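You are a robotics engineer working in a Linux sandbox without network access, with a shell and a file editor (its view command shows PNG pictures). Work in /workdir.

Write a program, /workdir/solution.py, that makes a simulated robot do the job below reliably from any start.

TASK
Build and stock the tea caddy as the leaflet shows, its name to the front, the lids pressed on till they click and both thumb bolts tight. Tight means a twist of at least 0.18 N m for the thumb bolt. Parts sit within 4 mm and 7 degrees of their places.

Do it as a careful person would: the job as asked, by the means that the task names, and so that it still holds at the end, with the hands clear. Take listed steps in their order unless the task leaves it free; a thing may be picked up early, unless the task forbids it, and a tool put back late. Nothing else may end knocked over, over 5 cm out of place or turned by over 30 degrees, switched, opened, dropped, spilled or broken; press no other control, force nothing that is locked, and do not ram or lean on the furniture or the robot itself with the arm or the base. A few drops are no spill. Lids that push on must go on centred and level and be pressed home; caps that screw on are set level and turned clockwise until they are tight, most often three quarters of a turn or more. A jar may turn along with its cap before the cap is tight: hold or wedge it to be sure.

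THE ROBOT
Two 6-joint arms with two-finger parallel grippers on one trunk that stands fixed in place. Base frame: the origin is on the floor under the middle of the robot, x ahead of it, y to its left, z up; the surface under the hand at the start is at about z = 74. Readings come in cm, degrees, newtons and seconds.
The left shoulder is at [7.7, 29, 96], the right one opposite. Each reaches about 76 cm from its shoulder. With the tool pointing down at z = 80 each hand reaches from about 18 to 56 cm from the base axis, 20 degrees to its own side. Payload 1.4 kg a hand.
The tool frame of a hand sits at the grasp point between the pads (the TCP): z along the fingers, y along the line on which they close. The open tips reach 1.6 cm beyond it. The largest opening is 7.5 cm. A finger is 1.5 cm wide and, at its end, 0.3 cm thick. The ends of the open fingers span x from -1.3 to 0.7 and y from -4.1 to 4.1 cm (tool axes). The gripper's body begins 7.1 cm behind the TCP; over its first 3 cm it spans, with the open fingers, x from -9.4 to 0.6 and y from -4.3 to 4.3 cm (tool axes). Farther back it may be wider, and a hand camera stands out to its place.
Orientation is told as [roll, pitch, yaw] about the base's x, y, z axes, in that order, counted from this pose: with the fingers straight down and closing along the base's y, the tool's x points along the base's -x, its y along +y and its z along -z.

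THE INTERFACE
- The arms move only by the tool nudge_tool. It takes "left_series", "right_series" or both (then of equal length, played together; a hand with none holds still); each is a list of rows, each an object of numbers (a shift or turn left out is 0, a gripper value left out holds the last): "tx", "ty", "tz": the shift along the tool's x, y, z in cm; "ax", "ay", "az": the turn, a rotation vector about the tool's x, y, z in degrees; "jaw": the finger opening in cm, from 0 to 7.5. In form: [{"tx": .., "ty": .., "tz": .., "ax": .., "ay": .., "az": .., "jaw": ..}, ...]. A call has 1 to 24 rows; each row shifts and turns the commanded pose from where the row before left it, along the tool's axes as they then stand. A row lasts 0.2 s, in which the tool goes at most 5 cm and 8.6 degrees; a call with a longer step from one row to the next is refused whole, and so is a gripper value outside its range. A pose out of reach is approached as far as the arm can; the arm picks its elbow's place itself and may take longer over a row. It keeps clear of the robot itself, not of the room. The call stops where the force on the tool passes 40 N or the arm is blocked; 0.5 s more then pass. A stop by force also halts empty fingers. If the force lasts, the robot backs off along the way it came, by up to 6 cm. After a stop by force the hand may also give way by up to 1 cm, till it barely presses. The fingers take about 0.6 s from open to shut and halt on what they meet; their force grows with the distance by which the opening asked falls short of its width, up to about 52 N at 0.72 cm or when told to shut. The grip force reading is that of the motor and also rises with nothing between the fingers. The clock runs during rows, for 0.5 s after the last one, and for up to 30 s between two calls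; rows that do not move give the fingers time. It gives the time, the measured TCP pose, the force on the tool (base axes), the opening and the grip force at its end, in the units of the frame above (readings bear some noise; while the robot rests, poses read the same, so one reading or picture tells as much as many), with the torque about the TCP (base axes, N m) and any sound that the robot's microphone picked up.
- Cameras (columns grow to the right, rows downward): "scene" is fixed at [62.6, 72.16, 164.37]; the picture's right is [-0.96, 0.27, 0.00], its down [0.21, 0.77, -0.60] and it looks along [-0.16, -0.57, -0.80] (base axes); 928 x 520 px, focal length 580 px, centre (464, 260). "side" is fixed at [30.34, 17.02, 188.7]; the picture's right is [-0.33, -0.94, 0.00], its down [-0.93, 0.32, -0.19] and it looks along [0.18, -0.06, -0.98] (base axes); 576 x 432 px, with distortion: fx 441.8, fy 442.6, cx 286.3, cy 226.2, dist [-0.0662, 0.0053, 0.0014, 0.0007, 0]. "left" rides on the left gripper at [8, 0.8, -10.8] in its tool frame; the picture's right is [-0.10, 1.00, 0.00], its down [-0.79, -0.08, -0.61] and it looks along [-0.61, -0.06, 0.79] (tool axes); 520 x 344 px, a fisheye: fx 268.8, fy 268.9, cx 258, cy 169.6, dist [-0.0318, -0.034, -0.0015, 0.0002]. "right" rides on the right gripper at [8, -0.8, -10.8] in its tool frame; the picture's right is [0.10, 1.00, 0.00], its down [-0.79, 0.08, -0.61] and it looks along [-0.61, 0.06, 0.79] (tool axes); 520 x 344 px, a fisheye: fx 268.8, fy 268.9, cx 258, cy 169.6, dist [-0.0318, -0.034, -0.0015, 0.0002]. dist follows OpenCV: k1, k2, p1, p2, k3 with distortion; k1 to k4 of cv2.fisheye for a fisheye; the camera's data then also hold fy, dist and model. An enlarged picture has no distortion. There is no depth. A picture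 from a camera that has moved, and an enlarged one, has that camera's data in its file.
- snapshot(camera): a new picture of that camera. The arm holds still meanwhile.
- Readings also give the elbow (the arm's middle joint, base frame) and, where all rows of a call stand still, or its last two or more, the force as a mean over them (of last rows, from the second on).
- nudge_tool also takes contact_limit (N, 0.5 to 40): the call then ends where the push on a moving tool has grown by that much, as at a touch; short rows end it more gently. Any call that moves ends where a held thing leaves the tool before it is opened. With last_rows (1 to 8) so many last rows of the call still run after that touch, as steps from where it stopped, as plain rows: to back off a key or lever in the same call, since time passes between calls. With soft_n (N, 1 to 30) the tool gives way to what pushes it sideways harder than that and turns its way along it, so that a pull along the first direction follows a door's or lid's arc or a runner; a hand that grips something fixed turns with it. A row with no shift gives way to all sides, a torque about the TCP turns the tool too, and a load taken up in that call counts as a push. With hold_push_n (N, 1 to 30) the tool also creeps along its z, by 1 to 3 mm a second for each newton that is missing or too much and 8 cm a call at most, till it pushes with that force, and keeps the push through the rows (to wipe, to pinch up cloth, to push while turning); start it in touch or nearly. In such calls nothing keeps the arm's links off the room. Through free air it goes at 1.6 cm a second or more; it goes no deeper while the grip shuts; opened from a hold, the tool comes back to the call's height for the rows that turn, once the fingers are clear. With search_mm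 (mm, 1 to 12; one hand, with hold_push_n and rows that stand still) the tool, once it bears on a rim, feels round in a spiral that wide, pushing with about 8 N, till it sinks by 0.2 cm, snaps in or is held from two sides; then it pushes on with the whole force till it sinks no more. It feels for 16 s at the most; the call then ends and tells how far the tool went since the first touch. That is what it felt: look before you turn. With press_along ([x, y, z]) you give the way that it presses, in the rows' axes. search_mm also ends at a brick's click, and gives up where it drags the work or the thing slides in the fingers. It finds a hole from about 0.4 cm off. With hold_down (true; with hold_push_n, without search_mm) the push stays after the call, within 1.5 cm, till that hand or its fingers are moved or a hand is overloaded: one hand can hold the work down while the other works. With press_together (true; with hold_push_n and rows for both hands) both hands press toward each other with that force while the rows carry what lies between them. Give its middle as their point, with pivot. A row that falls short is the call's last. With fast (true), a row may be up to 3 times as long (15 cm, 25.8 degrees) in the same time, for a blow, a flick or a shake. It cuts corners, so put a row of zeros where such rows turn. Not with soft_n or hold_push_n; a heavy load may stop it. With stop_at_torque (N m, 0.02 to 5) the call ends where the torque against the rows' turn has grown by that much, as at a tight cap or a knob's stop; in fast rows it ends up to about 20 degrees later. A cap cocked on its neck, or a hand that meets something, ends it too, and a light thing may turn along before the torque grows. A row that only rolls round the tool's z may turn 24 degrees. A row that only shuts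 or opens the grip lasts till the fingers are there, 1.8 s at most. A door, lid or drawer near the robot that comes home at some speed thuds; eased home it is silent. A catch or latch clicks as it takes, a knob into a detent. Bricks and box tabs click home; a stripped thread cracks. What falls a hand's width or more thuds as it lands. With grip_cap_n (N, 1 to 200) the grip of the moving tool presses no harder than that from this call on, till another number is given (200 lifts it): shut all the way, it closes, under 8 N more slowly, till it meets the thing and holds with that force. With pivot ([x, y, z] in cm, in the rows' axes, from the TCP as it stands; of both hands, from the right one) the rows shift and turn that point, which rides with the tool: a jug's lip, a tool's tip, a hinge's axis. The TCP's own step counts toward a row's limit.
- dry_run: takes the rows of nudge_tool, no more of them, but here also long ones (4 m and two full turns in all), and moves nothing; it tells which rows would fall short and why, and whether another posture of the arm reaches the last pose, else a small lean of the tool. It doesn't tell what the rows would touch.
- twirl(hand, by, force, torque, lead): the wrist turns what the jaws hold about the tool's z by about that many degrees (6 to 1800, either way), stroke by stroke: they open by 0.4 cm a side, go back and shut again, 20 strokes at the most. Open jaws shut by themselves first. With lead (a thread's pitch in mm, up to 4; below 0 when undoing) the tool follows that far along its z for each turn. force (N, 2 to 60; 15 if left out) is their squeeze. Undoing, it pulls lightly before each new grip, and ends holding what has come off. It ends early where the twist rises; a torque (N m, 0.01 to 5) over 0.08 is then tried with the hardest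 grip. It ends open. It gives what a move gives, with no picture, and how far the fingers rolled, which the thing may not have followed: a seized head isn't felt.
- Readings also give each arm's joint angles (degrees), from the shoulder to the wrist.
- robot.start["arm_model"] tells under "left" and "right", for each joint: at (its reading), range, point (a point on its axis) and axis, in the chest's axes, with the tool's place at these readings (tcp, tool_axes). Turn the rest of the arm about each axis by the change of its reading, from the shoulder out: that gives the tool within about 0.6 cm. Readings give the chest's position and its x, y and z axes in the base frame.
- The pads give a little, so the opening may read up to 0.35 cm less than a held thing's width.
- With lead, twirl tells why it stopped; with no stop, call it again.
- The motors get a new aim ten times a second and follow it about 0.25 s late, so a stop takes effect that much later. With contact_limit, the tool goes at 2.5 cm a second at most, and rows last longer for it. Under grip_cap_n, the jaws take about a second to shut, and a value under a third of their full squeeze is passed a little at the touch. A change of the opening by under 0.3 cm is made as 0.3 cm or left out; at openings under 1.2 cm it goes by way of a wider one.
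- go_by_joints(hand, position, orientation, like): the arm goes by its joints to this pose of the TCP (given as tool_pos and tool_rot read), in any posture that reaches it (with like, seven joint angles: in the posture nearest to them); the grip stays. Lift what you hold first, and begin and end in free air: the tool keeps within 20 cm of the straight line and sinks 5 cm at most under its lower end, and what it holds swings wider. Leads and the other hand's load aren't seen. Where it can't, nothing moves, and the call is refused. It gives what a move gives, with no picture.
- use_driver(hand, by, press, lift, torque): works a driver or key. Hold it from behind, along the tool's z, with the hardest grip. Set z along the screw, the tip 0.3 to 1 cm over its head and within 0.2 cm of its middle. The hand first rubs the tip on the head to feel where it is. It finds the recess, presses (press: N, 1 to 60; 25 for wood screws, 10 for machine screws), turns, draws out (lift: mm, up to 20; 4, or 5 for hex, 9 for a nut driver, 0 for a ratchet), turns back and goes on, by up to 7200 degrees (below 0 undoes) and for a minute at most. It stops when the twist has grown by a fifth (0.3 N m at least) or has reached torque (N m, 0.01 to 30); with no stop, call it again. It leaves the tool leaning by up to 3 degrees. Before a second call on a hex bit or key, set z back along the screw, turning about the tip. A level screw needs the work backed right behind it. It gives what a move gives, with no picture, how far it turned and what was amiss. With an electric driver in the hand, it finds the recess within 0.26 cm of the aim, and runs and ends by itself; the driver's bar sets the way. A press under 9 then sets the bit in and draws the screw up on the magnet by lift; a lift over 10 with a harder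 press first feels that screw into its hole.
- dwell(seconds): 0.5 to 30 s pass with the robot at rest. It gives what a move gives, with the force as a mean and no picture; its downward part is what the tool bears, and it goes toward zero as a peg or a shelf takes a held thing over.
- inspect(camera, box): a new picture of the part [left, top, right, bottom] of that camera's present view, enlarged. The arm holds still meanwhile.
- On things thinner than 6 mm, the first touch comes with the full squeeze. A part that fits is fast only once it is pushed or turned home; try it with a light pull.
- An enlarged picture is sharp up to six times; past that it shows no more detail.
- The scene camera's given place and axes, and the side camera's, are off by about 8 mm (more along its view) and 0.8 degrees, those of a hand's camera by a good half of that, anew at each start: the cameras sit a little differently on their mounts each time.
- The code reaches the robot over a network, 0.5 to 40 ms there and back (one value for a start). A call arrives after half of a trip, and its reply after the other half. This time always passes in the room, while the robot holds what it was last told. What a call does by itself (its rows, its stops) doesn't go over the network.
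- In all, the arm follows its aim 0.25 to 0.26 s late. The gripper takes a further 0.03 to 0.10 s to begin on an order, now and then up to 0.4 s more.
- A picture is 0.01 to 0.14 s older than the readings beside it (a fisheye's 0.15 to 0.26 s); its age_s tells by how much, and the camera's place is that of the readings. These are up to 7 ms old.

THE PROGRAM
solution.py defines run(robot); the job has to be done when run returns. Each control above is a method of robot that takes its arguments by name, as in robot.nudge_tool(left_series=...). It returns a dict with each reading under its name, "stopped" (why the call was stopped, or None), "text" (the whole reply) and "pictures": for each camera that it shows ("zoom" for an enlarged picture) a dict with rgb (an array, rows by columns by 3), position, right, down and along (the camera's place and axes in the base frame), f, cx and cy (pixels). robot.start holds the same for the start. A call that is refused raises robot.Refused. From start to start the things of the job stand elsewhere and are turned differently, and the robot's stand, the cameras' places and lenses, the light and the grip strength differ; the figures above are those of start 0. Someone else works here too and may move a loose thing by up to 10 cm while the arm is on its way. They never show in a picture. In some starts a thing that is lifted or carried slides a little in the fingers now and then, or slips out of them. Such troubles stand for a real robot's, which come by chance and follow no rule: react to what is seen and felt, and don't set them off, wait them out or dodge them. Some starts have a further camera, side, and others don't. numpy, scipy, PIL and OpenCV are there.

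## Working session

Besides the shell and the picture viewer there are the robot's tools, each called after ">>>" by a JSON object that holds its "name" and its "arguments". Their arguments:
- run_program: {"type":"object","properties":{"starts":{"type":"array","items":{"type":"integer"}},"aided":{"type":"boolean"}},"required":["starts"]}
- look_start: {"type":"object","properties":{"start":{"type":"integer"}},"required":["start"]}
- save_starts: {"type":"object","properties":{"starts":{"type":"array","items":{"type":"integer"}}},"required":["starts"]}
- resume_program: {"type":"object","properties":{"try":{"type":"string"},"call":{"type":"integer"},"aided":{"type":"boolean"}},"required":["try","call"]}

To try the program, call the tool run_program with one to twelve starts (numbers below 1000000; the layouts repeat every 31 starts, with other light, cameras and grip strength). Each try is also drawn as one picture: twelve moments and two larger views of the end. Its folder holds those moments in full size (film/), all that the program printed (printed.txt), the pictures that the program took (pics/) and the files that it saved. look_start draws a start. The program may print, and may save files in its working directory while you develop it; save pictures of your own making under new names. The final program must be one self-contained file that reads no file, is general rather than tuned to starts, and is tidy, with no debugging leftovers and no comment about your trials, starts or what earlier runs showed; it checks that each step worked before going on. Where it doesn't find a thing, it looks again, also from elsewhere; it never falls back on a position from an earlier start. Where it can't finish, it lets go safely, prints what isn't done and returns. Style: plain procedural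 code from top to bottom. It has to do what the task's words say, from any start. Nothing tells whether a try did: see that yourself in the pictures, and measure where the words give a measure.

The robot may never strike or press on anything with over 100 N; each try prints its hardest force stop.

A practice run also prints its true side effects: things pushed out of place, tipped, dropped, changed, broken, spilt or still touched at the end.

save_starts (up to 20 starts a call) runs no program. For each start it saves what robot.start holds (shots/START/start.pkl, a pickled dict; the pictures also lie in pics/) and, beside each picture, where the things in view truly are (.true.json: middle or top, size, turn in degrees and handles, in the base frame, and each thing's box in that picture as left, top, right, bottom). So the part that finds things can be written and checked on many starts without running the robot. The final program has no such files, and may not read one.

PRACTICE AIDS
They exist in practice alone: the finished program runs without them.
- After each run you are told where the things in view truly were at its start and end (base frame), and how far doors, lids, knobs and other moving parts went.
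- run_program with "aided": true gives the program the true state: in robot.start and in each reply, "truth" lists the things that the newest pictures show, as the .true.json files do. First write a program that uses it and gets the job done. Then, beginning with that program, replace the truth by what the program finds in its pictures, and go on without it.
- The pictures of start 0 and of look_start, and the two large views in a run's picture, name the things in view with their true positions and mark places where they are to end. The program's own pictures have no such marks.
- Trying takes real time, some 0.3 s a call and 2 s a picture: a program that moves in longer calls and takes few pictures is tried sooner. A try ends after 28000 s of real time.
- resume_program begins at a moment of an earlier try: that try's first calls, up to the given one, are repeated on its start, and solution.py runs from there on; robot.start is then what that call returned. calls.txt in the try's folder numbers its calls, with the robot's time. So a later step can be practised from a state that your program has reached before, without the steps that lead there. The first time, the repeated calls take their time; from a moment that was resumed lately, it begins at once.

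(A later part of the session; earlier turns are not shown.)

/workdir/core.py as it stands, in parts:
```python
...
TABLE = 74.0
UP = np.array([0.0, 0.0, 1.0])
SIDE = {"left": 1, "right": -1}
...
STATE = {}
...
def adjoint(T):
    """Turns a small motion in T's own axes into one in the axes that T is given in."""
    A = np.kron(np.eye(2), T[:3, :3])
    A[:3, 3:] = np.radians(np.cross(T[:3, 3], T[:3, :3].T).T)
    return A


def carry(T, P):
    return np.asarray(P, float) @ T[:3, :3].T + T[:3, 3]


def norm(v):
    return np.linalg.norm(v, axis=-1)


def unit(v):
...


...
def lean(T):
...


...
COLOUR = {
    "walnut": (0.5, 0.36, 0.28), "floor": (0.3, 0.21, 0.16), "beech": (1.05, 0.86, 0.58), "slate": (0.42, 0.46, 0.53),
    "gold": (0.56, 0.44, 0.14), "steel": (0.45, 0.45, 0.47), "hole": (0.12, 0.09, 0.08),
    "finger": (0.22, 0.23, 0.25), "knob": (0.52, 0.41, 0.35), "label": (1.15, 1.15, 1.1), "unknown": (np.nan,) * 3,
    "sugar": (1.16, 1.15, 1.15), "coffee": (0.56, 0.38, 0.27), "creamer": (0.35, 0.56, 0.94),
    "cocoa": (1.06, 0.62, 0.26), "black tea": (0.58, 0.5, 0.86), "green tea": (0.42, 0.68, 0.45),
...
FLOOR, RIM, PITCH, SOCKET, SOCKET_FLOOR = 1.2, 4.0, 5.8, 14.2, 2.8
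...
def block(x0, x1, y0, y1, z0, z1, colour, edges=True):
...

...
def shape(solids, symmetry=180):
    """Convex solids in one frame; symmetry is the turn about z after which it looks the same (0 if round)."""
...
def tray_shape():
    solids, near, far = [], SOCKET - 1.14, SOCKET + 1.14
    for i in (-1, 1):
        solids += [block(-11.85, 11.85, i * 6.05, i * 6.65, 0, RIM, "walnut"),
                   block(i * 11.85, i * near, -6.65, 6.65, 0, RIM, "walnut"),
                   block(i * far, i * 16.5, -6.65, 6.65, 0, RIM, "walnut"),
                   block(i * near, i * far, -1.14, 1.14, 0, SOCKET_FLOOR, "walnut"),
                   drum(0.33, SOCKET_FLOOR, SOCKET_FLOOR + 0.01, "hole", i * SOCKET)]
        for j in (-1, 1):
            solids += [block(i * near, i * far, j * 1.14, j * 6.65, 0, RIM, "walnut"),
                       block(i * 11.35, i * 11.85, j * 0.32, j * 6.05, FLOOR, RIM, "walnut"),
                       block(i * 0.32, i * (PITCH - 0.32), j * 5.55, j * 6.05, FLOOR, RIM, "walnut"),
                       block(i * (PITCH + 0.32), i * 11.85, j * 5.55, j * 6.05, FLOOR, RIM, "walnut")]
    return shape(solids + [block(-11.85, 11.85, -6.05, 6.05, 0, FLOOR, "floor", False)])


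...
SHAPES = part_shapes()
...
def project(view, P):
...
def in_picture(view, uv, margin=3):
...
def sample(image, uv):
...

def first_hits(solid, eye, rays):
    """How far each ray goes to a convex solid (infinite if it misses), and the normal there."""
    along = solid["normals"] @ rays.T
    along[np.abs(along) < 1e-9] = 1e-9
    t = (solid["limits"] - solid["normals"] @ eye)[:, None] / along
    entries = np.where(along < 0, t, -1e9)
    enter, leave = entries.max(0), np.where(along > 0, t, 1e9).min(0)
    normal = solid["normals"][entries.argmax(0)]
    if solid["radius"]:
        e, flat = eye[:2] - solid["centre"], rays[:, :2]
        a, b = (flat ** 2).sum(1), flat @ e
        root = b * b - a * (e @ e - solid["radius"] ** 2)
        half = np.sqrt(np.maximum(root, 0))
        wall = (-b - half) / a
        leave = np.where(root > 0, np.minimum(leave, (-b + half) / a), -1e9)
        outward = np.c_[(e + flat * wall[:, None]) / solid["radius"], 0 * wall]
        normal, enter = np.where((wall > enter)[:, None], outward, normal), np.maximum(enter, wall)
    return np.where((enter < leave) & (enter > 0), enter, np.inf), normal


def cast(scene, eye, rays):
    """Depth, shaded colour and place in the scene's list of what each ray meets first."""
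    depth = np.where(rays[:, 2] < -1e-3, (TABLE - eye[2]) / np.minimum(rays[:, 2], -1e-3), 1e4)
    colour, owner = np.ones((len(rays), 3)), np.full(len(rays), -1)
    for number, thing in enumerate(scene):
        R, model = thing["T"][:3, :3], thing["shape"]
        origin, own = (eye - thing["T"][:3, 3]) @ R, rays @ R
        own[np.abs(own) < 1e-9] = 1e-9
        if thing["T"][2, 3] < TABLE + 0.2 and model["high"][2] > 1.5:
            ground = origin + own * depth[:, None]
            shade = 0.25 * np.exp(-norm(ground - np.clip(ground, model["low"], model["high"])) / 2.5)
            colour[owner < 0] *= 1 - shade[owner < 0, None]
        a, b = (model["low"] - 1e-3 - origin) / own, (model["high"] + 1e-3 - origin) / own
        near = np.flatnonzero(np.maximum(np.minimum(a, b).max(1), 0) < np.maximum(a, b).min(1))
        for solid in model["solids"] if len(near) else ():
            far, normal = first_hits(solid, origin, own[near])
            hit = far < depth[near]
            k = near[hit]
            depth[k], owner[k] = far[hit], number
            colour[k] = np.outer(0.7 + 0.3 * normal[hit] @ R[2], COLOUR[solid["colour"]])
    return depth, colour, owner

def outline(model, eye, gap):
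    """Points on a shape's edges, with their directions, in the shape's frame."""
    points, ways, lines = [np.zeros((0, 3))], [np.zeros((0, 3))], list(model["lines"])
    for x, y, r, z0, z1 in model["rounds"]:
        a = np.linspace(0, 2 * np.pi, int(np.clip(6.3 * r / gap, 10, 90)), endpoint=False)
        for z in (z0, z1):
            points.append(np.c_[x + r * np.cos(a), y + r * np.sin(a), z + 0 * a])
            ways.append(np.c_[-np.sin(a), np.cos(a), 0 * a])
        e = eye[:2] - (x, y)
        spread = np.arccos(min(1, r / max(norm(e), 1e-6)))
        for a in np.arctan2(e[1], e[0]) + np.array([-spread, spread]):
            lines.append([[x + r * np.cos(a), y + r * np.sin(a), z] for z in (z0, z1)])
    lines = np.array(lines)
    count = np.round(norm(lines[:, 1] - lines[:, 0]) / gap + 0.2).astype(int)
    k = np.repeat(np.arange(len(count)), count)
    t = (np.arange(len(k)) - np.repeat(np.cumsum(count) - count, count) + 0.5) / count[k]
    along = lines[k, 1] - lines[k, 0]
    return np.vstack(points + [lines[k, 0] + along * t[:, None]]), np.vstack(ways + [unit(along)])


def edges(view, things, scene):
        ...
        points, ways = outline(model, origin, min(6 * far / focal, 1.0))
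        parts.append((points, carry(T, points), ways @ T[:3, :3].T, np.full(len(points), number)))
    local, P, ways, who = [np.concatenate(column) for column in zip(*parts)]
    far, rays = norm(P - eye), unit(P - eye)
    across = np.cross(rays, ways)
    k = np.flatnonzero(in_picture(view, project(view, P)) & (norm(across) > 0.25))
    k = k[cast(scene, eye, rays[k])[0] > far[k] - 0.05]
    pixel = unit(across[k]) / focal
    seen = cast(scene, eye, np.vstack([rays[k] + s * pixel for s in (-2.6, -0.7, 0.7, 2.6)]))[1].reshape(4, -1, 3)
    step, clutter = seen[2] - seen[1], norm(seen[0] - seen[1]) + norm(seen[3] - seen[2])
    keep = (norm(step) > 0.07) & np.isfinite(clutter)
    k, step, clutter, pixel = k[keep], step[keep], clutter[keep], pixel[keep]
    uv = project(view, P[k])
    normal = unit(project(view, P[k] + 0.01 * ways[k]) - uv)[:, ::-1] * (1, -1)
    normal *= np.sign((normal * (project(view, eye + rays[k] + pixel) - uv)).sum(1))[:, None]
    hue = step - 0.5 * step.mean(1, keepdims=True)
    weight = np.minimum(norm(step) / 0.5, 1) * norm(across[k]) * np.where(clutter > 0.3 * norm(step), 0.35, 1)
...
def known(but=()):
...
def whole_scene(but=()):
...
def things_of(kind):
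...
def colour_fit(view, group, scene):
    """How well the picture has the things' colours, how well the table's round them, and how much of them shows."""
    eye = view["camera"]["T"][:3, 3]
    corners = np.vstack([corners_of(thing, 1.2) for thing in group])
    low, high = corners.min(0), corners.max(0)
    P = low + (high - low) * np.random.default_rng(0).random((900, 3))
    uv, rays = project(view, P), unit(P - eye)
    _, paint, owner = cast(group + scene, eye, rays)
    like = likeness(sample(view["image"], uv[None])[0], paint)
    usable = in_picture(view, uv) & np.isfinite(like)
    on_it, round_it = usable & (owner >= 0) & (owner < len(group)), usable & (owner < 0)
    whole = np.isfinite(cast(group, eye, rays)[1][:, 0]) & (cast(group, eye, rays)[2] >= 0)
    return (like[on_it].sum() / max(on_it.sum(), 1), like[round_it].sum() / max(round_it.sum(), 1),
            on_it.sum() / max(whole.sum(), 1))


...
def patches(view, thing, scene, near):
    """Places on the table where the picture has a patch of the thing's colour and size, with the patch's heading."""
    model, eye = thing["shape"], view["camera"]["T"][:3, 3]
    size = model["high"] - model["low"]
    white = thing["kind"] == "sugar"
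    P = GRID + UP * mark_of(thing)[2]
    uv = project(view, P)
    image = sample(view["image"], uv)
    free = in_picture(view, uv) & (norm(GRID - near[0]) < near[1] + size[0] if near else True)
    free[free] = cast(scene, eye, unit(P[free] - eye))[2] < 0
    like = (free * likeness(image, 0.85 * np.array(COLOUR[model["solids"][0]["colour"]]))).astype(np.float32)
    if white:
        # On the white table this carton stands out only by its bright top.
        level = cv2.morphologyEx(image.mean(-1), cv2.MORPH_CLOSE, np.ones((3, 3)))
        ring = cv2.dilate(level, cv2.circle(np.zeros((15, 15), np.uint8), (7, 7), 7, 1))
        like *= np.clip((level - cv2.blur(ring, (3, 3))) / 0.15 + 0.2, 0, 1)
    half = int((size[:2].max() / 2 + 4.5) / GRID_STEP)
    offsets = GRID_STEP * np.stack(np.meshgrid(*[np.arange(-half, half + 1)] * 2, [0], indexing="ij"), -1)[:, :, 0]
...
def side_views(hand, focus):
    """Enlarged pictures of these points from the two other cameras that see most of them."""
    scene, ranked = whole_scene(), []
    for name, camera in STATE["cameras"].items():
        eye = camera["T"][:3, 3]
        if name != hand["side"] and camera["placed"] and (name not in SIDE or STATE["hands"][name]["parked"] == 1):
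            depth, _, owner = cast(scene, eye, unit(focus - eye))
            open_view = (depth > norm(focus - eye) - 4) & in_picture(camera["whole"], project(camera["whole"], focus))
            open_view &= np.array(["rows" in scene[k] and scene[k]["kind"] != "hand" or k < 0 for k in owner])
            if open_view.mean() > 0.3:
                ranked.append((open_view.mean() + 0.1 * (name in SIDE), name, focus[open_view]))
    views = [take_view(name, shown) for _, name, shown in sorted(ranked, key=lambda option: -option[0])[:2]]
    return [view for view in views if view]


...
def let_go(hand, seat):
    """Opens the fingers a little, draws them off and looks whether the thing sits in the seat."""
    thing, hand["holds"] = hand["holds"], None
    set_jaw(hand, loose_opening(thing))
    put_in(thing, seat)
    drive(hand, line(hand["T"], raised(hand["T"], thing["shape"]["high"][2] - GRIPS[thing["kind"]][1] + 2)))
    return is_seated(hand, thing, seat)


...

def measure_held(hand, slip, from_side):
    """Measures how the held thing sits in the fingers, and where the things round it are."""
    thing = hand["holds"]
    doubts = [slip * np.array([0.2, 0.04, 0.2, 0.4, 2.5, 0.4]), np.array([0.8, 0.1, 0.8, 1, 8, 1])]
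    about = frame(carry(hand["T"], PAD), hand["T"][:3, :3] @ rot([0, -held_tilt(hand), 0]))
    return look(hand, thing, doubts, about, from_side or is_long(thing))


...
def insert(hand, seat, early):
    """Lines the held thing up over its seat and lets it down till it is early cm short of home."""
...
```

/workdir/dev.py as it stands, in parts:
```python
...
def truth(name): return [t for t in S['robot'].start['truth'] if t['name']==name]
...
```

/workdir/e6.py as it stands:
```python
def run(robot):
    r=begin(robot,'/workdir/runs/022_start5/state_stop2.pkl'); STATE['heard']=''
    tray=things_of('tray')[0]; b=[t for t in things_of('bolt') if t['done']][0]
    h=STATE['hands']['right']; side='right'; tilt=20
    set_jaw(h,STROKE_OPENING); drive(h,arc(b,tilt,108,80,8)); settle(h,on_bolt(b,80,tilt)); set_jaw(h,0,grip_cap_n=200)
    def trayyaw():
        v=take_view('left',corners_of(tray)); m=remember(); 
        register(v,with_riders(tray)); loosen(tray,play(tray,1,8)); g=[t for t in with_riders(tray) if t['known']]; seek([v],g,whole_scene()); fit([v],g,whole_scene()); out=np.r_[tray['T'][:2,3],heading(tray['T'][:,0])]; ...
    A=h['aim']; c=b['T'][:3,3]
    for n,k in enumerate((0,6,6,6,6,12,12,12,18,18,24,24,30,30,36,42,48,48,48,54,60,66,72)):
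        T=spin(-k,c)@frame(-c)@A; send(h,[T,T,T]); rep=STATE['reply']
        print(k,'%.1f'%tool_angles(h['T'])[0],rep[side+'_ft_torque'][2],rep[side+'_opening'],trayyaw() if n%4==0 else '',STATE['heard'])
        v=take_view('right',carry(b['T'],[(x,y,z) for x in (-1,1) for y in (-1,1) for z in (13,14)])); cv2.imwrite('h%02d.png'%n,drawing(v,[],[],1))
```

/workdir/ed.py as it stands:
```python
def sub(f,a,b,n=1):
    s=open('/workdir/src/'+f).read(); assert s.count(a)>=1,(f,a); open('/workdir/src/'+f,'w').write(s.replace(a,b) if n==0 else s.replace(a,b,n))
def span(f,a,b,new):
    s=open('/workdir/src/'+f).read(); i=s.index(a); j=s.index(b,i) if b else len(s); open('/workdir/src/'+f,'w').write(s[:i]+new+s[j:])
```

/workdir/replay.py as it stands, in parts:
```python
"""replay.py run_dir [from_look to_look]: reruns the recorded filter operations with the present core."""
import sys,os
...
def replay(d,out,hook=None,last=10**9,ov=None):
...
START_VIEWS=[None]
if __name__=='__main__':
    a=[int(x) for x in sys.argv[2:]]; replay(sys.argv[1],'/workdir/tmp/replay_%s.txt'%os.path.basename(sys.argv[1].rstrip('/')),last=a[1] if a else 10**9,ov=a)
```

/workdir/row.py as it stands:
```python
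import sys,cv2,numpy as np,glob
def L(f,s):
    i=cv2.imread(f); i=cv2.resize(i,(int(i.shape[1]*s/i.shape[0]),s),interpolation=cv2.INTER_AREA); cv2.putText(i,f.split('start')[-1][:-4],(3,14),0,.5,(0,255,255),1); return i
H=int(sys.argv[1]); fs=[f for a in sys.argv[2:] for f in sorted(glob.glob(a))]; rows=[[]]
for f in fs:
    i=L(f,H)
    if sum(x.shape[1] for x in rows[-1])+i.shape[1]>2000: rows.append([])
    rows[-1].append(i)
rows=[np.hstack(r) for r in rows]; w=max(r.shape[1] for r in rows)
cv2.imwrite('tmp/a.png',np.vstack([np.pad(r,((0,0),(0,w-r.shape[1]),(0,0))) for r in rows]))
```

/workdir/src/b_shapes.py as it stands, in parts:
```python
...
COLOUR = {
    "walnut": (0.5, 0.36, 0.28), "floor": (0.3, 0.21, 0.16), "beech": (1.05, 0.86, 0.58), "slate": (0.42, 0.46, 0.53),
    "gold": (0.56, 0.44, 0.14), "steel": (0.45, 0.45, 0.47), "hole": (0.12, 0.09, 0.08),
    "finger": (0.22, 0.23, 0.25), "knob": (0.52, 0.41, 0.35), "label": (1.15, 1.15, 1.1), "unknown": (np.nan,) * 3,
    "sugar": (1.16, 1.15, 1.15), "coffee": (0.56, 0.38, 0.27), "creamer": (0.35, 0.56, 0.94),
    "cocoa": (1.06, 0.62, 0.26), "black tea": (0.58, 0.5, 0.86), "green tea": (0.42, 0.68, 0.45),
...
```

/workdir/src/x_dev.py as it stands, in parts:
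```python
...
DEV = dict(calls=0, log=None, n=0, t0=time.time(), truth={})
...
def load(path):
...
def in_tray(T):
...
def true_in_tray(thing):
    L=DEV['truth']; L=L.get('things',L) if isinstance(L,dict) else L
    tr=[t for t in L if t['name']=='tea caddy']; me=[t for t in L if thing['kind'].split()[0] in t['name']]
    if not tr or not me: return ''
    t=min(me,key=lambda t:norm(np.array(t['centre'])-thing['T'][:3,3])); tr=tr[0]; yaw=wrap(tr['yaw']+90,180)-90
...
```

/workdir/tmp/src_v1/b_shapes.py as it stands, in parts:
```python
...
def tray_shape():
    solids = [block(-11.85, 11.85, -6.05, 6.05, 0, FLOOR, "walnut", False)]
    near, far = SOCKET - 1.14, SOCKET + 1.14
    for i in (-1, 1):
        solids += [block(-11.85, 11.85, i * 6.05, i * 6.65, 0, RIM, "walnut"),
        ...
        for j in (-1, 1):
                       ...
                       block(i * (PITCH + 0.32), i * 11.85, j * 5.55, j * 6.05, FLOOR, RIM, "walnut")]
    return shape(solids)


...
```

View /workdir/tmp/a.png

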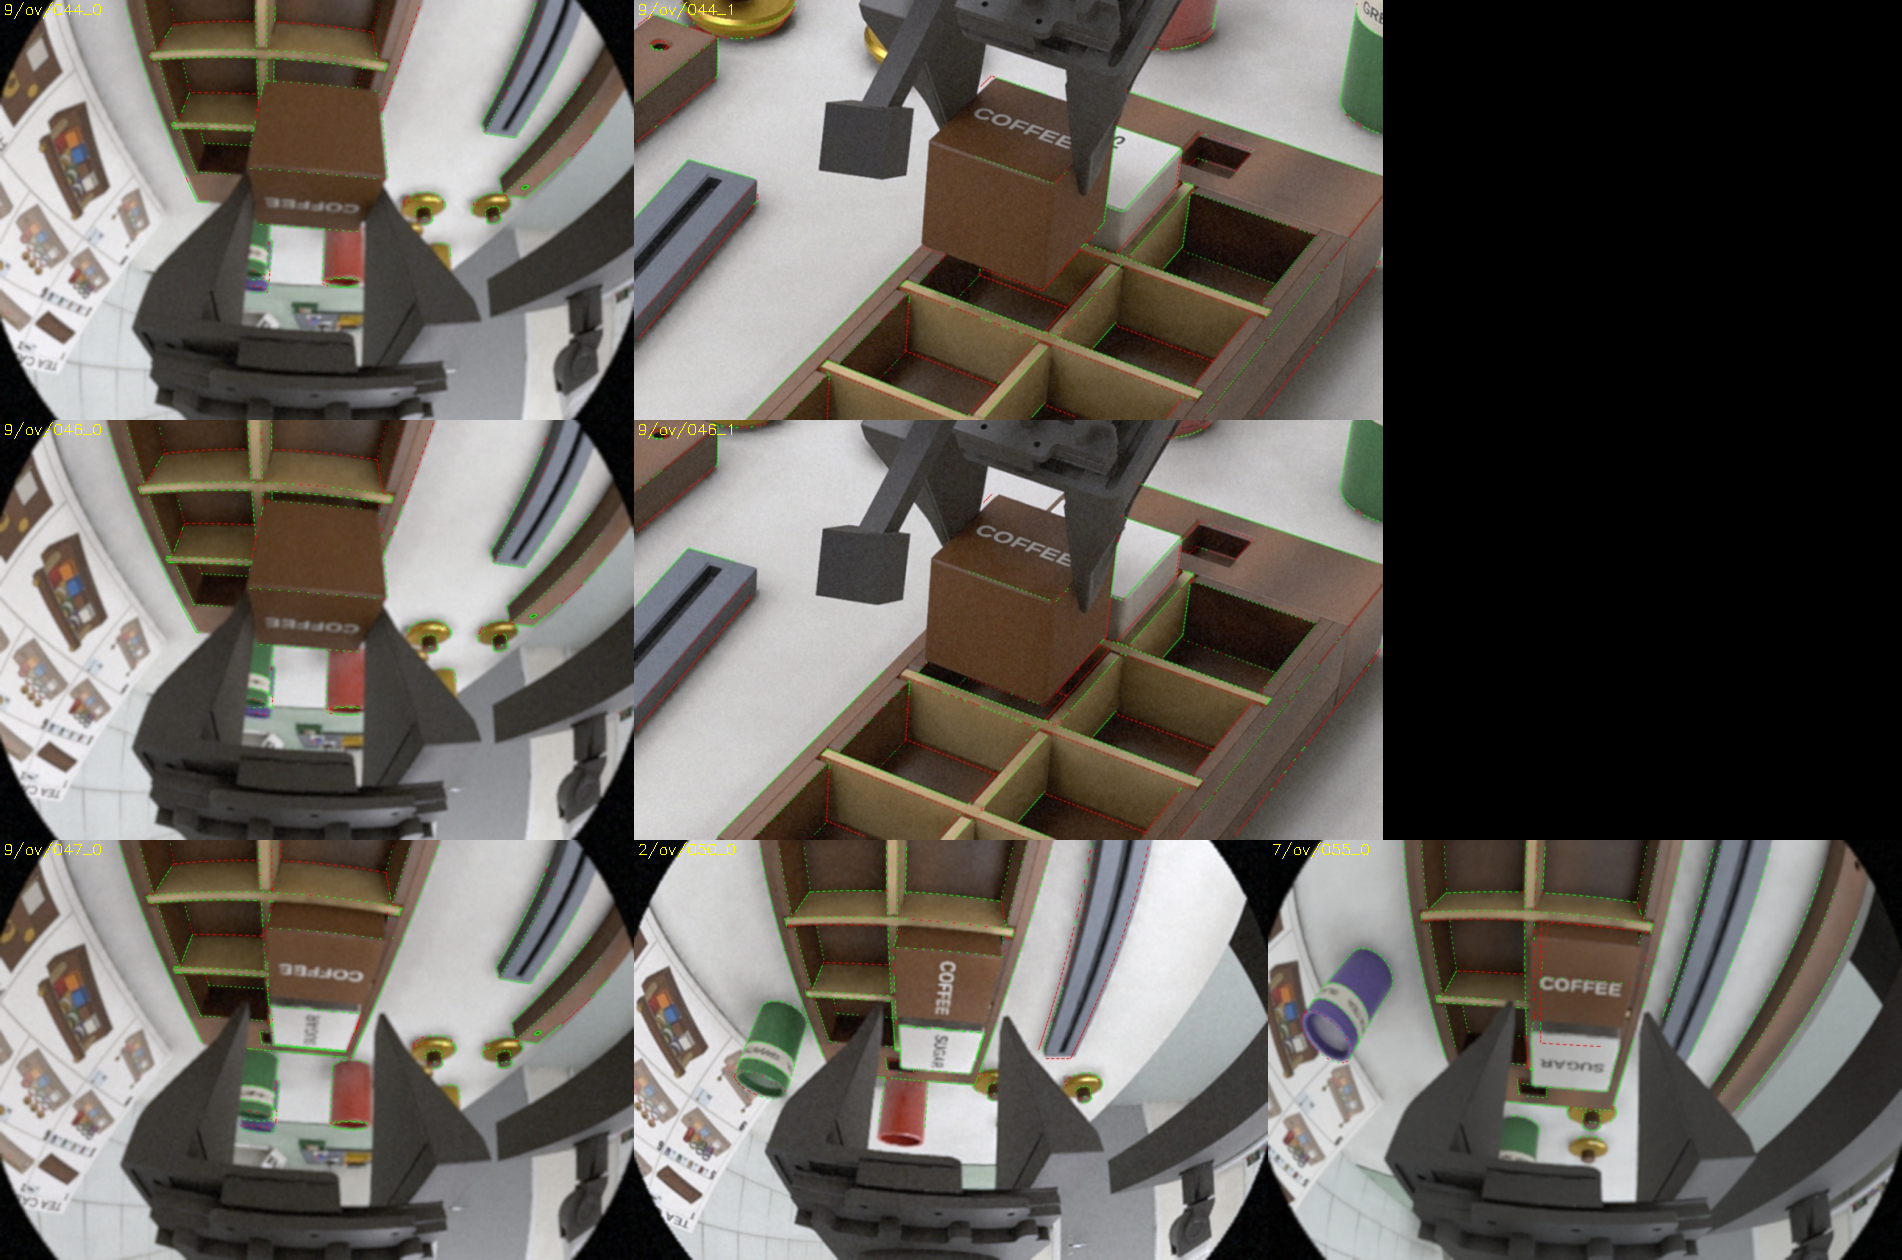

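```bash
cd /workdir; export OMP_NUM_THREADS=1; cat > /tmp/p3.py <<'E'
import sys; sys.path.insert(0,'/workdir')
from ed import *
span('c_vision.py','def first_hits(','def outline(','''def first_hits(solid, eye, rays):
    """How far each ray (a column) goes to a convex solid (infinite if it misses), and the normal there."""
    along = solid["normals"] @ rays + 1e-12
    t = (solid["limits"] - solid["normals"] @ eye)[:, None] / along
    entries = np.where(along < 0, t, -1e9)
    enter, leave = entries.max(0), np.where(along > 0, t, 1e9).min(0)
    normal = solid["normals"][entries.argmax(0)]
    if solid["radius"]:
        e, flat = eye[:2] - solid["centre"], rays[:2]
        a, b = (flat ** 2).sum(0), e @ flat
        root = b * b - a * (e @ e - solid["radius"] ** 2)
        half = np.sqrt(np.maximum(root, 0))
        wall = (-b - half) / a
        leave = np.where(root > 0, np.minimum(leave, (-b + half) / a), -1e9)
        outward = np.c_[(e + (flat * wall).T) / solid["radius"], 0 * wall]
        normal, enter = np.where((wall > enter)[:, None], outward, normal), np.maximum(enter, wall)
    return np.where((enter < leave) & (enter > 0), enter, np.inf), normal


def cast(scene, eye, rays):
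    """Depth, place in the scene's list (-1 for the table), colour and normal of what each ray meets first."""
    depth = np.where(rays[:, 2] < -1e-3, (TABLE - eye[2]) / np.minimum(rays[:, 2], -1e-3), 1e4)
    owner, colour, normals = np.full(len(rays), -1), np.ones((len(rays), 3)), np.tile(UP, (len(rays), 1))
    for number, thing in enumerate(scene):
        R, model = thing["T"][:3, :3], thing["shape"]
        origin, own = (eye - thing["T"][:3, 3]) @ R, R.T @ rays.T + 1e-12
        a, b = (model["low"] - 1e-3 - origin)[:, None] / own, (model["high"] + 1e-3 - origin)[:, None] / own
        near = np.flatnonzero(np.maximum(np.minimum(a, b).max(0), 0) < np.maximum(a, b).min(0))
        for solid in model["solids"] if len(near) else ():
            far, normal = first_hits(solid, origin, own[:, near])
            hit = far < depth[near]
            k = near[hit]
            depth[k], owner[k], colour[k], normals[k] = far[hit], number, COLOUR[solid["colour"]], normal[hit] @ R.T
    return depth, owner, colour, normals


def render(scene, eye, rays):
    """The colour along each ray, and whose it is. Sides are darker than tops; gaps and the table near things too."""
    depth, owner, colour, normals = cast(scene, eye, rays)
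    ahead = (eye + rays * depth[:, None] + 0.9 * normals).T
    light, shut_in = 0.7 + 0.3 * normals[:, 2], np.zeros(len(rays), bool)
    for thing in scene:
        T, model = thing["T"], thing["shape"]
        if model["high"][2] > 1.5 and T[2, 3] < TABLE + 1.5:
            own = T[:3, :3].T @ (ahead - T[:3, 3:])
            gap = np.sqrt(((own - np.clip(own, model["low"][:, None], model["high"][:, None])) ** 2).sum(0))
            light *= 1 - 0.25 * np.exp(-gap / 2.5) * (owner < 0) * (T[2, 3] < TABLE + 0.2)
            shut_in |= (gap == 0) & (owner >= 0) & (model is not SHAPES["stand"])
    return colour * (light * np.where(shut_in, 0.55, 1))[:, None], owner


''')
sub('c_vision.py','''seen = cast(scene, eye, np.vstack([rays[k] + s * pixel for s in (-2.6, -0.7, 0.7, 2.6)]))[1].reshape(4, -1, 3)''','''seen = render(scene, eye, np.vstack([rays[k] + s * pixel for s in (-2.6, -0.7, 0.7, 2.6)]))[0].reshape(4, -1, 3)''')
sub('f_find.py','''_, paint, owner = cast(group + scene, eye, rays)''','''paint, owner = render(group + scene, eye, rays)''')
sub('f_find.py','''whole = np.isfinite(cast(group, eye, rays)[1][:, 0]) & (cast(group, eye, rays)[2] >= 0)''','''whole = cast(group, eye, rays)[1] >= 0''')
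sub('f_find.py','''unit(P[free] - eye))[2] < 0''','''unit(P[free] - eye))[1] < 0''')
sub('h_look.py','''depth, _, owner = cast(scene, eye, unit(focus - eye))''','''depth, owner = cast(scene, eye, unit(focus - eye))[:2]''')
sub('b_shapes.py',''' "floor": (0.3, 0.21, 0.16),''','')
sub('b_shapes.py','''    solids, near, far = [], SOCKET''','''    solids = [block(-11.85, 11.85, -6.05, 6.05, 0, FLOOR, "walnut", False)]
    near, far = SOCKET''')
sub('b_shapes.py','''shape(solids + [block(-11.85, 11.85, -6.05, 6.05, 0, FLOOR, "floor", False)])''','shape(solids)')
span('a_head.py','''    A = np.kron''','''def carry''','''    (x, y, z), A = np.radians(T[:3, 3]), np.zeros((6, 6))
    A[:3, :3] = A[3:, 3:] = T[:3, :3]
    A[:3, 3:] = np.array([[0, -z, y], [z, 0, -x], [-y, x, 0]]) @ T[:3, :3]
    return A


''')
sub('a_head.py','''    return np.linalg.norm(v, axis=-1)''','''    return np.sqrt(np.einsum("...i,...i", v, v))''')
E
python3 /tmp/p3.py; ./build.sh; cat > t28.py <<'E'
import sys,collections
exec(open('replay.py').read().split("if __name__")[0])
acc=collections.defaultdict(lambda: collections.defaultdict(list))
NAME={tuple(v):k for k,v in COLOUR.items()}
def hook(op,a,r):
    if op['name'] not in('sight','measure_held','is_seated'): return
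    views,t=DEV['last']; sc=whole_scene()
    for v in views:
        nm=[n for n,c in STATE['cameras'].items() if c is v['camera']][0]; nm='hand' if nm in SIDE else nm
        eye=v['camera']['T'][:3,3]; rng=np.random.default_rng(0)
        P=np.vstack([t['T'][:3,3]+rng.uniform(-3,3,(300,3))+[0,0,2] for t in known()]); uv=project(v,P); k=in_picture(v,uv); P,uv=P[k],uv[k]; rays=unit(P-eye)
        if len(P)<20: continue
        d,o,c,n=cast(sc,eye,rays); pc,_=render(sc,eye,rays); obs=sample(v['image'],uv[None])[0]; loc=collections.defaultdict(list)
        for i in np.flatnonzero((o>=0)&np.isfinite(c[:,0])):
            sh=pc[i,0]/c[i,0]/(.7+.3*n[i,2]); loc[(NAME[tuple(c[i])],'top' if n[i,2]>.7 else 'side','in' if sh<.8 else '')].append(obs[i])
        for key,x in loc.items():
            if len(x)>12: acc[key][nm].append(np.median(x,axis=0))
replay(sys.argv[1],'tmp/r%s.txt'%sys.argv[1][-1],hook,int(sys.argv[2]))
pickle.dump({k:dict(v) for k,v in acc.items()},open('tmp/col%s.pkl'%sys.argv[1][-1],'wb'))
E
time ((python3 t28.py runs/026_start4 175 ) & (python3 t28.py runs/026_start2 50; python3 t28.py runs/026_start7 55; python3 t28.py runs/026_start9 47); wait); python3 - <<'E'
import pickle,numpy as np
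exec(open('core.py').read()); np.set_printoptions(precision=2,suppress=True)
A={s:pickle.load(open(f'tmp/col{s}.pkl','rb')) for s in '4279'}
for k in sorted({k for a in A.values() for k in a}):
    out=''
    for cam in('hand','scene'):
        m=[np.median(a[k][cam],axis=0) for a in A.values() if cam in a.get(k,{})]
        if m: out+=' %s %s lvl %s'%(cam[0],np.median(m,axis=0),np.array([x.mean() for x in m])/np.mean(COLOUR[k[0]]))
    print(*k,np.array(COLOUR[k[0]]),out)
E
```

```text
beaker side  [1.06 0.5  0.47]  h [0.62 0.28 0.25] lvl [0.45 0.6  0.54 0.59] s [0.59 0.24 0.22] lvl [0.44 0.56 0.46]
beaker side in [1.06 0.5  0.47]  h [0.62 0.3  0.27] lvl [0.27 0.6  0.62 0.57] s [0.51 0.24 0.18] lvl [0.4  0.53]
beaker top  [1.06 0.5  0.47]  h [0.79 0.46 0.46] lvl [0.67 1.02] s [0.86 0.27 0.21] lvl [0.66]
beech side  [1.05 0.86 0.58]  h [0.58 0.48 0.33] lvl [0.58 0.52 0.53 0.58] s [0.59 0.47 0.3 ] lvl [0.64 0.47 0.57 0.53]
beech side in [1.05 0.86 0.58]  h [0.43 0.35 0.21] lvl [0.25 0.42 0.39 0.41] s [0.36 0.27 0.15] lvl [0.23 0.32 0.37 0.31]
beech top  [1.05 0.86 0.58]  h [0.71 0.6  0.43] lvl [0.55 0.74 0.71 0.68] s [0.73 0.6  0.44] lvl [0.55 0.69 0.73 0.74]
beech top in [1.05 0.86 0.58]  h [0.39 0.33 0.23] lvl [0.38]
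black tea side  [0.58 0.5  0.86]  h [0.34 0.29 0.5 ] lvl [0.54 0.65 0.55 0.69] s [0.23 0.19 0.35] lvl [0.34 0.58 0.4 ]
black tea side in [0.58 0.5  0.86]  h [0.31 0.26 0.51] lvl [0.39 0.7  0.56] s [0.26 0.22 0.39] lvl [0.27 0.63]
black tea top  [0.58 0.5  0.86]  h [0.37 0.32 0.61] lvl [0.67] s [0.31 0.26 0.5 ] lvl [0.55]
camomile side  [1.1 0.9 0.4]  h [0.65 0.51 0.15] lvl [0.4  0.56 0.61 0.54] s [0.61 0.45 0.11] lvl [0.49]
camomile side in [1.1 0.9 0.4]  h [0.58 0.44 0.13] lvl [0.29 0.52 0.48] s [0.36 0.26 0.07] lvl [0.29]
camomile top  [1.1 0.9 0.4]  h [0.72 0.56 0.19] lvl [0.62] s [0.65 0.5  0.17] lvl [0.55]
cocoa side  [1.06 0.62 0.26]  h [0.64 0.36 0.14] lvl [0.54 0.69 0.6  0.58] s [0.58 0.3  0.1 ] lvl [0.51]
cocoa side in [1.06 0.62 0.26]  h [0.27 0.17 0.11] lvl [0.28]
cocoa top  [1.06 0.62 0.26]  h [1.05 0.62 0.26] lvl [0.94 1.03 1.   1.03] s [1.07 0.6  0.22] lvl [0.97]
coffee side  [0.56 0.38 0.27]  h [0.33 0.22 0.15] lvl [0.61 0.54 0.56 0.61] s [0.32 0.21 0.14] lvl [0.6  0.55 0.52]
coffee side in [0.56 0.38 0.27]  h [0.2  0.13 0.06] lvl [0.39 0.18 0.32] s [0.15 0.09 0.07] lvl [0.26]
coffee top  [0.56 0.38 0.27]  h [0.51 0.34 0.23] lvl [0.91 0.83 0.89 0.9 ] s [0.53 0.35 0.24] lvl [0.93 0.94 0.5 ]
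creamer side  [0.35 0.56 0.94]  h [0.22 0.35 0.55] lvl [0.58 0.65 0.63 0.42] s [0.22 0.34 0.57] lvl [0.61 0.7  0.51]
creamer side in [0.35 0.56 0.94]  h [0.12 0.14 0.22] lvl [0.26] s [0.12 0.14 0.24] lvl [0.27]
creamer top  [0.35 0.56 0.94]  h [0.34 0.54 0.9 ] lvl [0.93 1.05 0.97 0.94] s [0.36 0.57 0.98] lvl [0.98 1.09]
gold side  [0.56 0.44 0.14]  h [0.56 0.44 0.2 ] lvl [1.18 1.04 1.03 1.06] s [0.5  0.36 0.12] lvl [0.97 0.76]
gold side in [0.56 0.44 0.14]  h [0.53 0.43 0.21] lvl [1.18 0.89]
gold top  [0.56 0.44 0.14]  h [0.52 0.41 0.13] lvl [0.92] s [0.44 0.33 0.07] lvl [0.73]
gold top in [0.56 0.44 0.14]  h [0.52 0.42 0.16] lvl [0.91 1.01 0.87 1.06] s [0.64 0.49 0.14] lvl [0.9  1.69 1.11]
green tea side  [0.42 0.68 0.45]  h [0.22 0.37 0.22] lvl [0.51 0.46 0.55 0.56] s [0.22 0.35 0.22] lvl [0.36 0.58 0.51 0.51]
green tea side in [0.42 0.68 0.45]  h [0.2  0.35 0.2 ] lvl [0.33 0.38 0.58 0.57] s [0.18 0.28 0.16] lvl [0.26 0.55]
green tea top  [0.42 0.68 0.45]  h [0.26 0.45 0.29] lvl [0.64] s [0.29 0.57 0.34] lvl [0.78]
hole top  [0.12 0.09 0.08]  h [0.35 0.28 0.16] lvl [2.69]
inside top  [0.42 0.12 0.1 ]  h [0.4  0.1  0.08] lvl [0.62 1.2 ] s [0.32 0.05 0.03] lvl [0.63]
knob side  [0.52 0.41 0.35]  h [0.27 0.18 0.1 ] lvl [0.43] s [0.24 0.16 0.07] lvl [0.37]
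knob side in [0.52 0.41 0.35]  h [0.24 0.17 0.08] lvl [0.44 0.37 0.4  0.38] s [0.22 0.15 0.09] lvl [0.42 0.31]
knob top  [0.52 0.41 0.35]  h [0.44 0.36 0.3 ] lvl [0.79 0.86 0.85 0.94] s [0.44 0.34 0.29] lvl [0.73 0.93]
label side  [1.15 1.15 1.1 ]  h [0.77 0.76 0.7 ] lvl [0.53 0.7  0.65 0.67] s [0.81 0.77 0.7 ] lvl [0.56 0.73 0.69 0.65]
label side in [1.15 1.15 1.1 ]  h [0.63 0.61 0.57] lvl [0.37 0.69] s [0.47 0.43 0.37] lvl [0.37]
slate side  [0.42 0.46 0.53]  h [0.27 0.29 0.31] lvl [0.67 0.56 0.59 0.65] s [0.2 0.2 0.2] lvl [0.42 0.46 0.4 ]
slate top  [0.42 0.46 0.53]  h [0.42 0.45 0.49] lvl [0.98 0.98 0.95 0.83] s [0.49 0.51 0.58] lvl [1.14 1.11 1.18 1.03]
slate top in [0.42 0.46 0.53]  h [0.35 0.38 0.43] lvl [0.83]
steel side  [0.45 0.45 0.47]  h [0.55 0.52 0.51] lvl [1.15] s [0.66 0.63 0.61] lvl [1.39]
sugar side  [1.16 1.15 1.15]  h [0.65 0.63 0.61] lvl [0.54 0.66 0.54 0.55] s [0.71 0.67 0.64] lvl [0.6  0.56 0.66 0.53]
sugar side in [1.16 1.15 1.15]  h [0.29 0.27 0.25] lvl [0.3  0.23 0.21] s [0.35 0.33 0.31] lvl [0.29]
sugar top  [1.16 1.15 1.15]  h [0.99 0.98 0.98] lvl [0.9  0.94 0.69 0.8 ] s [0.8  0.77 0.76] lvl [0.97 0.75 0.6  0.43]
tea top  [0.6  0.6  0.58]  h [0.51 0.5  0.5 ] lvl [0.55 1.16] s [0.37 0.43 0.36] lvl [0.45 1.08 0.65]
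walnut side  [0.5  0.36 0.28]  h [0.32 0.24 0.18] lvl [0.68 0.8  0.61 0.57] s [0.35 0.28 0.25] lvl [0.84 0.77 0.47]
walnut side in [0.5  0.36 0.28]  h [0.17 0.1  0.06] lvl [0.32 0.28 0.31 0.26] s [0.09 0.04 0.02] lvl [0.13 0.13 0.14 0.16]
walnut top  [0.5  0.36 0.28]  h [0.44 0.33 0.27] lvl [0.91 0.91 1.   0.92] s [0.45 0.34 0.28] lvl [0.87 0.86 1.29 1.  ]
walnut top in [0.5  0.36 0.28]  h [0.3  0.2  0.14] lvl [0.45 0.56 0.56 0.59] s [0.31 0.24 0.2 ] lvl [0.47 0.73 0.75 0.57]
real	2m47.633s
user	5m20.350s
sys	0m4.475s
```

```bash
cd /workdir; export OMP_NUM_THREADS=1; cat > /tmp/p4.py <<'E'
import sys; sys.path.insert(0,'/workdir')
from ed import *
sub('b_shapes.py','"beech": (1.05, 0.86, 0.58)','"beech": (0.95, 0.78, 0.54)')
sub('b_shapes.py','"gold": (0.56, 0.44, 0.14), "steel": (0.45, 0.45, 0.47)','"gold": (0.55, 0.43, 0.16), "steel": (0.55, 0.53, 0.52)')
sub('b_shapes.py','"knob": (0.52, 0.41, 0.35)','"knob": (0.44, 0.33, 0.24)')
sub('b_shapes.py','"coffee": (0.56, 0.38, 0.27)','"coffee": (0.54, 0.35, 0.23)')
sub('b_shapes.py','"walnut": (0.5, 0.36, 0.28)','"walnut": (0.49, 0.36, 0.29)')
sub('c_vision.py','''    light, shut_in = 0.7 + 0.3 * normals[:, 2], np.zeros(len(rays), bool)''','''    light, shut_in = 0.6 + 0.4 * np.maximum(normals[:, 2], 0), np.zeros(len(rays), bool)''')
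sub('c_vision.py','''    return colour * (light * np.where(shut_in, 0.55, 1))[:, None], owner''','''    metal = np.isin(colour[:, 2], [COLOUR["gold"][2], COLOUR["steel"][2]])
    return colour * np.where(metal, 1, light * np.where(shut_in, 0.55, 1))[:, None], owner''')
E
python3 /tmp/p4.py; ./build.sh; cat > ev.py <<'E'
"""ev.py run:last ... : errors of the replayed looks against the truth."""
import sys,collections,os
exec(open('/workdir/replay.py').read().split("if __name__")[0])
def err(thing):
    L=DEV['truth']; L=L.get('things',L) if isinstance(L,dict) else L
    tr=[t for t in L if t['name']=='tea caddy']; me=[t for t in L if thing['kind'] in t['name']]
    if not tr or not me: return None
    c=carry(thing['T'],(thing['shape']['low']+thing['shape']['high'])/2); t=min(me,key=lambda t:norm(np.array(t['centre'])-c)); tr=tr[0]; tray=things_of('tray')[0]
    e=(c-carry(tray['T'],[0,0,2]))-(np.array(t['centre'])-tr['centre'])
    return np.r_[e@tray['T'][:3,:3],lean(thing['T'])-t['tilt']]
R=[]
def hook(op,a,r):
    if op['name'] not in('sight','measure_held','is_seated'): return
    th=a[0]['holds'] if op['name']=='measure_held' else a[1]; p=in_tray(th['T'])
    R.append(dict(run=run,n=DEV['n'],op=op['name'],kind=th['kind'],near=abs(p[0])<18 and abs(p[1])<8,e=err(th),r=r,fits=DEV['fits'],each=DEV.get('each'),s=DEV.get('s')))
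_l=look
def look(*a,**k): DEV['s']=_l(*a,**k); return DEV['s']
tag=sys.argv[1]
for x in sys.argv[2:]:
    run,last=x.split(':'); replay('/workdir/runs/'+run,f'/workdir/tmp/{tag}_{run}.txt',hook,int(last)); pickle.dump([r for r in R if r['run']==run],open(f'/workdir/tmp/{tag}_{run}.pkl','wb'))
E
cat > evs.py <<'E'
import pickle,glob,sys,numpy as np,collections
np.set_printoptions(precision=2,suppress=True,linewidth=200)
for tag in sys.argv[1:]:
    R=[r for f in sorted(glob.glob(f'/workdir/tmp/{tag}_0*.pkl')) for r in pickle.load(open(f,'rb'))]; G=collections.defaultdict(list)
    for r in R:
        k=r['kind']; k='tin' if k in('black tea','green tea','camomile','beaker') else 'carton' if k in('sugar','creamer','cocoa') else k
        if r['op']=='measure_held' and r['near']: G[k].append(r)
    print('==',tag)
    for k,g in G.items():
        e=np.array([r['e'] for r in g if r['e'] is not None]); s=np.array([r['s'] for r in g])
        print('%-14s n%3d sup %.2f/%.2f'%(k,len(g),np.median(s),s.min()),*(['xy med %.2f p90 %.2f max %.2f | z mean %.2f max %.2f | tilt max %.1f'%(*np.percentile(np.hypot(e[:,0],e[:,1]),[50,90,100]),e[:,2].mean(),abs(e[:,2]).max(),abs(e[:,3]).max())] if len(e) else []))
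    print('bad held',[(r['run'][-2:],r['n'],r['kind'][:4],r['e'].round(2).tolist()) for r in R if r['op']=='measure_held' and r['near'] and r['e'] is not None and np.hypot(*r['e'][:2])>.3][:12])
    print('seated',[(r['run'][-2:],r['n'],r['kind'][:4],round(r['s'],2),bool(r['r'])) for r in R if r['op']=='is_seated' and (not r['r'] or r['s']<.65)])
    print('sight',[(r['run'][-2:],r['n'],r['kind'][:4],round(r['s'],2),bool(r['r'])) for r in R if r['op']=='sight' and (not r['r'] or r['s']<.62)])
E
cat > both.sh <<'E'
#!/bin/bash
# both.sh tag: replays the bench on two processors
export OMP_NUM_THREADS=1; cd /workdir; rm -f tmp/$1_0*; python3 ev.py $1 026_start4:200 & python3 ev.py $1 026_start2:50 026_start7:55 026_start9:47; wait; python3 evs.py $1
E
chmod +x both.sh; time ./both.sh a
```

```text
== a
long divider   n 13 sup 0.60/0.47 xy med 0.07 p90 0.12 max 0.15 | z mean 0.09 max 0.17 | tilt max 1.4
short divider  n 39 sup 0.72/0.54 xy med 0.10 p90 0.16 max 0.27 | z mean 0.12 max 0.30 | tilt max 1.9
carton         n 15 sup 0.68/0.42 xy med 0.11 p90 0.17 max 0.18 | z mean 0.09 max 0.15 | tilt max 2.6
coffee         n  8 sup 0.63/0.48 xy med 0.06 p90 0.34 max 0.74 | z mean -0.12 max 0.63 | tilt max 2.2
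tin            n 12 sup 0.68/0.58 xy med 0.08 p90 0.12 max 0.13 | z mean 0.11 max 0.29 | tilt max 1.4
lid            n 15 sup 0.57/0.45
post           n 10 sup 0.65/0.56 xy med 0.04 p90 0.23 max 0.26 | z mean -0.01 max 0.13 | tilt max 0.9
bar            n  2 sup 0.71/0.70 xy med 0.16 p90 0.18 max 0.19 | z mean 0.13 max 0.14 | tilt max 0.8
bolt           n  8 sup 0.73/0.68
bad held [('t7', 54, 'coff', [-0.74, -0.03, -0.63, 2.15])]
seated [('t7', 55, 'coff', np.float64(0.6), True), ('t9', 47, 'coff', np.float64(0.63), True)]
sight [('t2', 37, 'suga', np.float64(0.62), True), ('t7', 43, 'suga', np.float64(0.58), True), ('t9', 33, 'suga', np.float64(0.99), False)]
real	3m0.618s
user	5m46.487s
sys	0m4.739s
```

```bash
cd /workdir; export OMP_NUM_THREADS=1; grep -h "look#5[1-5] " tmp/a_026_start7.txt | cut -c1-220; grep -h "look#" tmp/a_026_start4.txt | awk '{s=($3=="long"||$3=="short"||$3=="black"||$3=="green")?$5:$4; if (s<0.6) print}' | cut -c1-170; MARK=4 python3 replay.py runs/026_start7 52 55; python3 row.py 500 tmp/ov/05[245]_*.jpg
```

```text
243/385 look#51 coffee 0.92  ri0.92/53 d [ 0.07 -0.   -0.08 -0.11 -0.68  0.04] at [38.39 -6.93  1.54 -0.12 -1.29 89.07] true [38.08 -6.83  1.6 ] yaw -180 tilt 1
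246/393 look#52 coffee 0.89 x3 ri0.89/24 d [ 0.04 -0.01 -0.06  0.02  0.06 -0.  ] at [  -2.81   -2.71    5.69    0.5     0.82 -179.76] true [-2.7  -2.81  5.9 ] yaw -90 tilt 2
248/393 look#53 tray 0.95  ri0.95/236 d [ 0.02  0.02  0.    0.   -0.    0.08] at [0. 0. 0. 0. 0. 0.] 
254/401 look#54 coffee 0.48 x2 ri0.65/30 le0.35/38 d [ 0.7   0.09 -0.42  0.16 -3.36  0.15] at [  -3.58   -3.04    3.98    0.47   -3.12 -179.64] true [-2.71 -3.01  4.6 ] yaw -90 tilt 1
260/409 look#55 coffee 0.60 x2 ri0.60/28 d [-0.06 -0.05 -0.04  0.25 -0.19 -0.01] at [ -2.84  -2.85   1.16   0.25  -0.19 179.99] true [-2.8 -2.9  1.2] yaw -90 tilt 0
408/636 look#97 beaker 0.59 x2 le0.46/95 ri0.62/83 sc0.81/48 d [ 0.01  0.01  0.    0.11 -0.07 -0.  ] at [ 8.77  2.97  4.47  0.52  0.32 29.95] true [8.9 2.9 4.5] yaw -104 
416/644 look#98 beaker 0.58 x2 le0.48/95 ri0.54/80 sc0.89/38 d [-0.04  0.02  0.02  0.12  0.17 -0.  ] at [ 8.51  2.79  4.11  0.5   0.98 29.92] true [8.6 2.8 4.1] yaw -104 
474/725 look#112 lid 0.50 x2 le0.56/34 sc0.47/52 d [ 0.    0.   -0.03  0.01 -0.15 -0.  ] at [-2.83  3.03  8.93  0.04 -0.02 15.12] 
506/771 look#119 lid 0.50 x2 le0.50/37 sc0.50/56 d [-0.   -0.01 -0.02 -0.08 -0.06 -0.  ] at [ 2.99  3.08  8.85 -0.39 -0.42 29.99] 
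513/778 look#120 lid 0.49 x2 le0.43/36 sc0.53/54 d [ 0.01  0.01 -0.01  0.02 -0.03 -0.  ] at [ 3.15  2.86  9.13 -6.28  4.83 29.47] 
520/785 look#121 lid 0.57 x2 le0.51/38 sc0.61/51 d [ 0.    0.    0.   -0.04 -0.01 -0.  ] at [ 2.98  3.03  9.39 -6.9   5.16 29.75] 
531/798 look#123 lid 0.45 x2 le0.54/38 sc0.38/53 d [ 0.   -0.    0.    0.   -0.03 -0.  ] at [ 2.82  2.99  9.02 -0.73 -0.49 30.2 ] 
538/805 look#124 lid 0.48 x2 le0.52/37 sc0.45/53 d [ 0.   -0.   -0.    0.02 -0.02 -0.  ] at [ 2.96  3.    9.14 -0.27 -0.39 30.08] 
548/832 look#126 lid 0.58 x2 le0.53/39 sc0.62/59 d [-0.02 -0.    0.1  -1.18  1.23 -0.01] at [ 3.24  3.59  9.32  1.11 -1.49 30.45] 
555/839 look#127 lid 0.46 x2 le0.57/31 sc0.39/52 d [ 0.01  0.01  0.    0.04 -0.12 -0.  ] at [ 3.    2.83  9.03 -0.3  -0.19 29.85] 
559/843 look#128 lid 0.48 x2 le0.49/37 sc0.47/55 d [-0.04 -0.04  0.01 -0.4   0.4  -0.  ] at [ 3.05  3.04  9.04 -0.24 -0.2  29.9 ] 
581/878 look#132 post 0.54 x2 ri0.54/45 d [ 0.    0.29 -0.01  1.32  0.03 -0.05] at [41.15  9.69  4.21  0.65  0.01  3.65] true [40.9  9.5  4.3] yaw 4 tilt 0
583/883 look#133 post 0.55 x2 ri0.55/54 d [ 0.03 -0.09 -0.03 -0.78 -0.21  0.03] at [ 29.56 -13.06   2.05  -0.14  -0.18   0.12] true [ 29.5 -13.    2. ] yaw 0 tilt 1
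671/1011 look#153 post 0.56 x2 ri0.53/33 le0.58/39 d [-0.   -0.   -0.    0.04  0.01  0.1 ] at [14.32 -0.13  4.03 -0.16 -0.18 -0.05] true [14.3 -0.1  4. ] yaw 0 tilt 1
701/1051 look#158 bar 0.57 x2 le0.64/47 ri0.56/92 sc0.58/161 d [ 0.06 -0.07 -0.05 -1.35 -0.24  0.39] at [  11.59  -21.36    1.43    4.66   -0.37 -179.48] true [ 11.7 -21.
```

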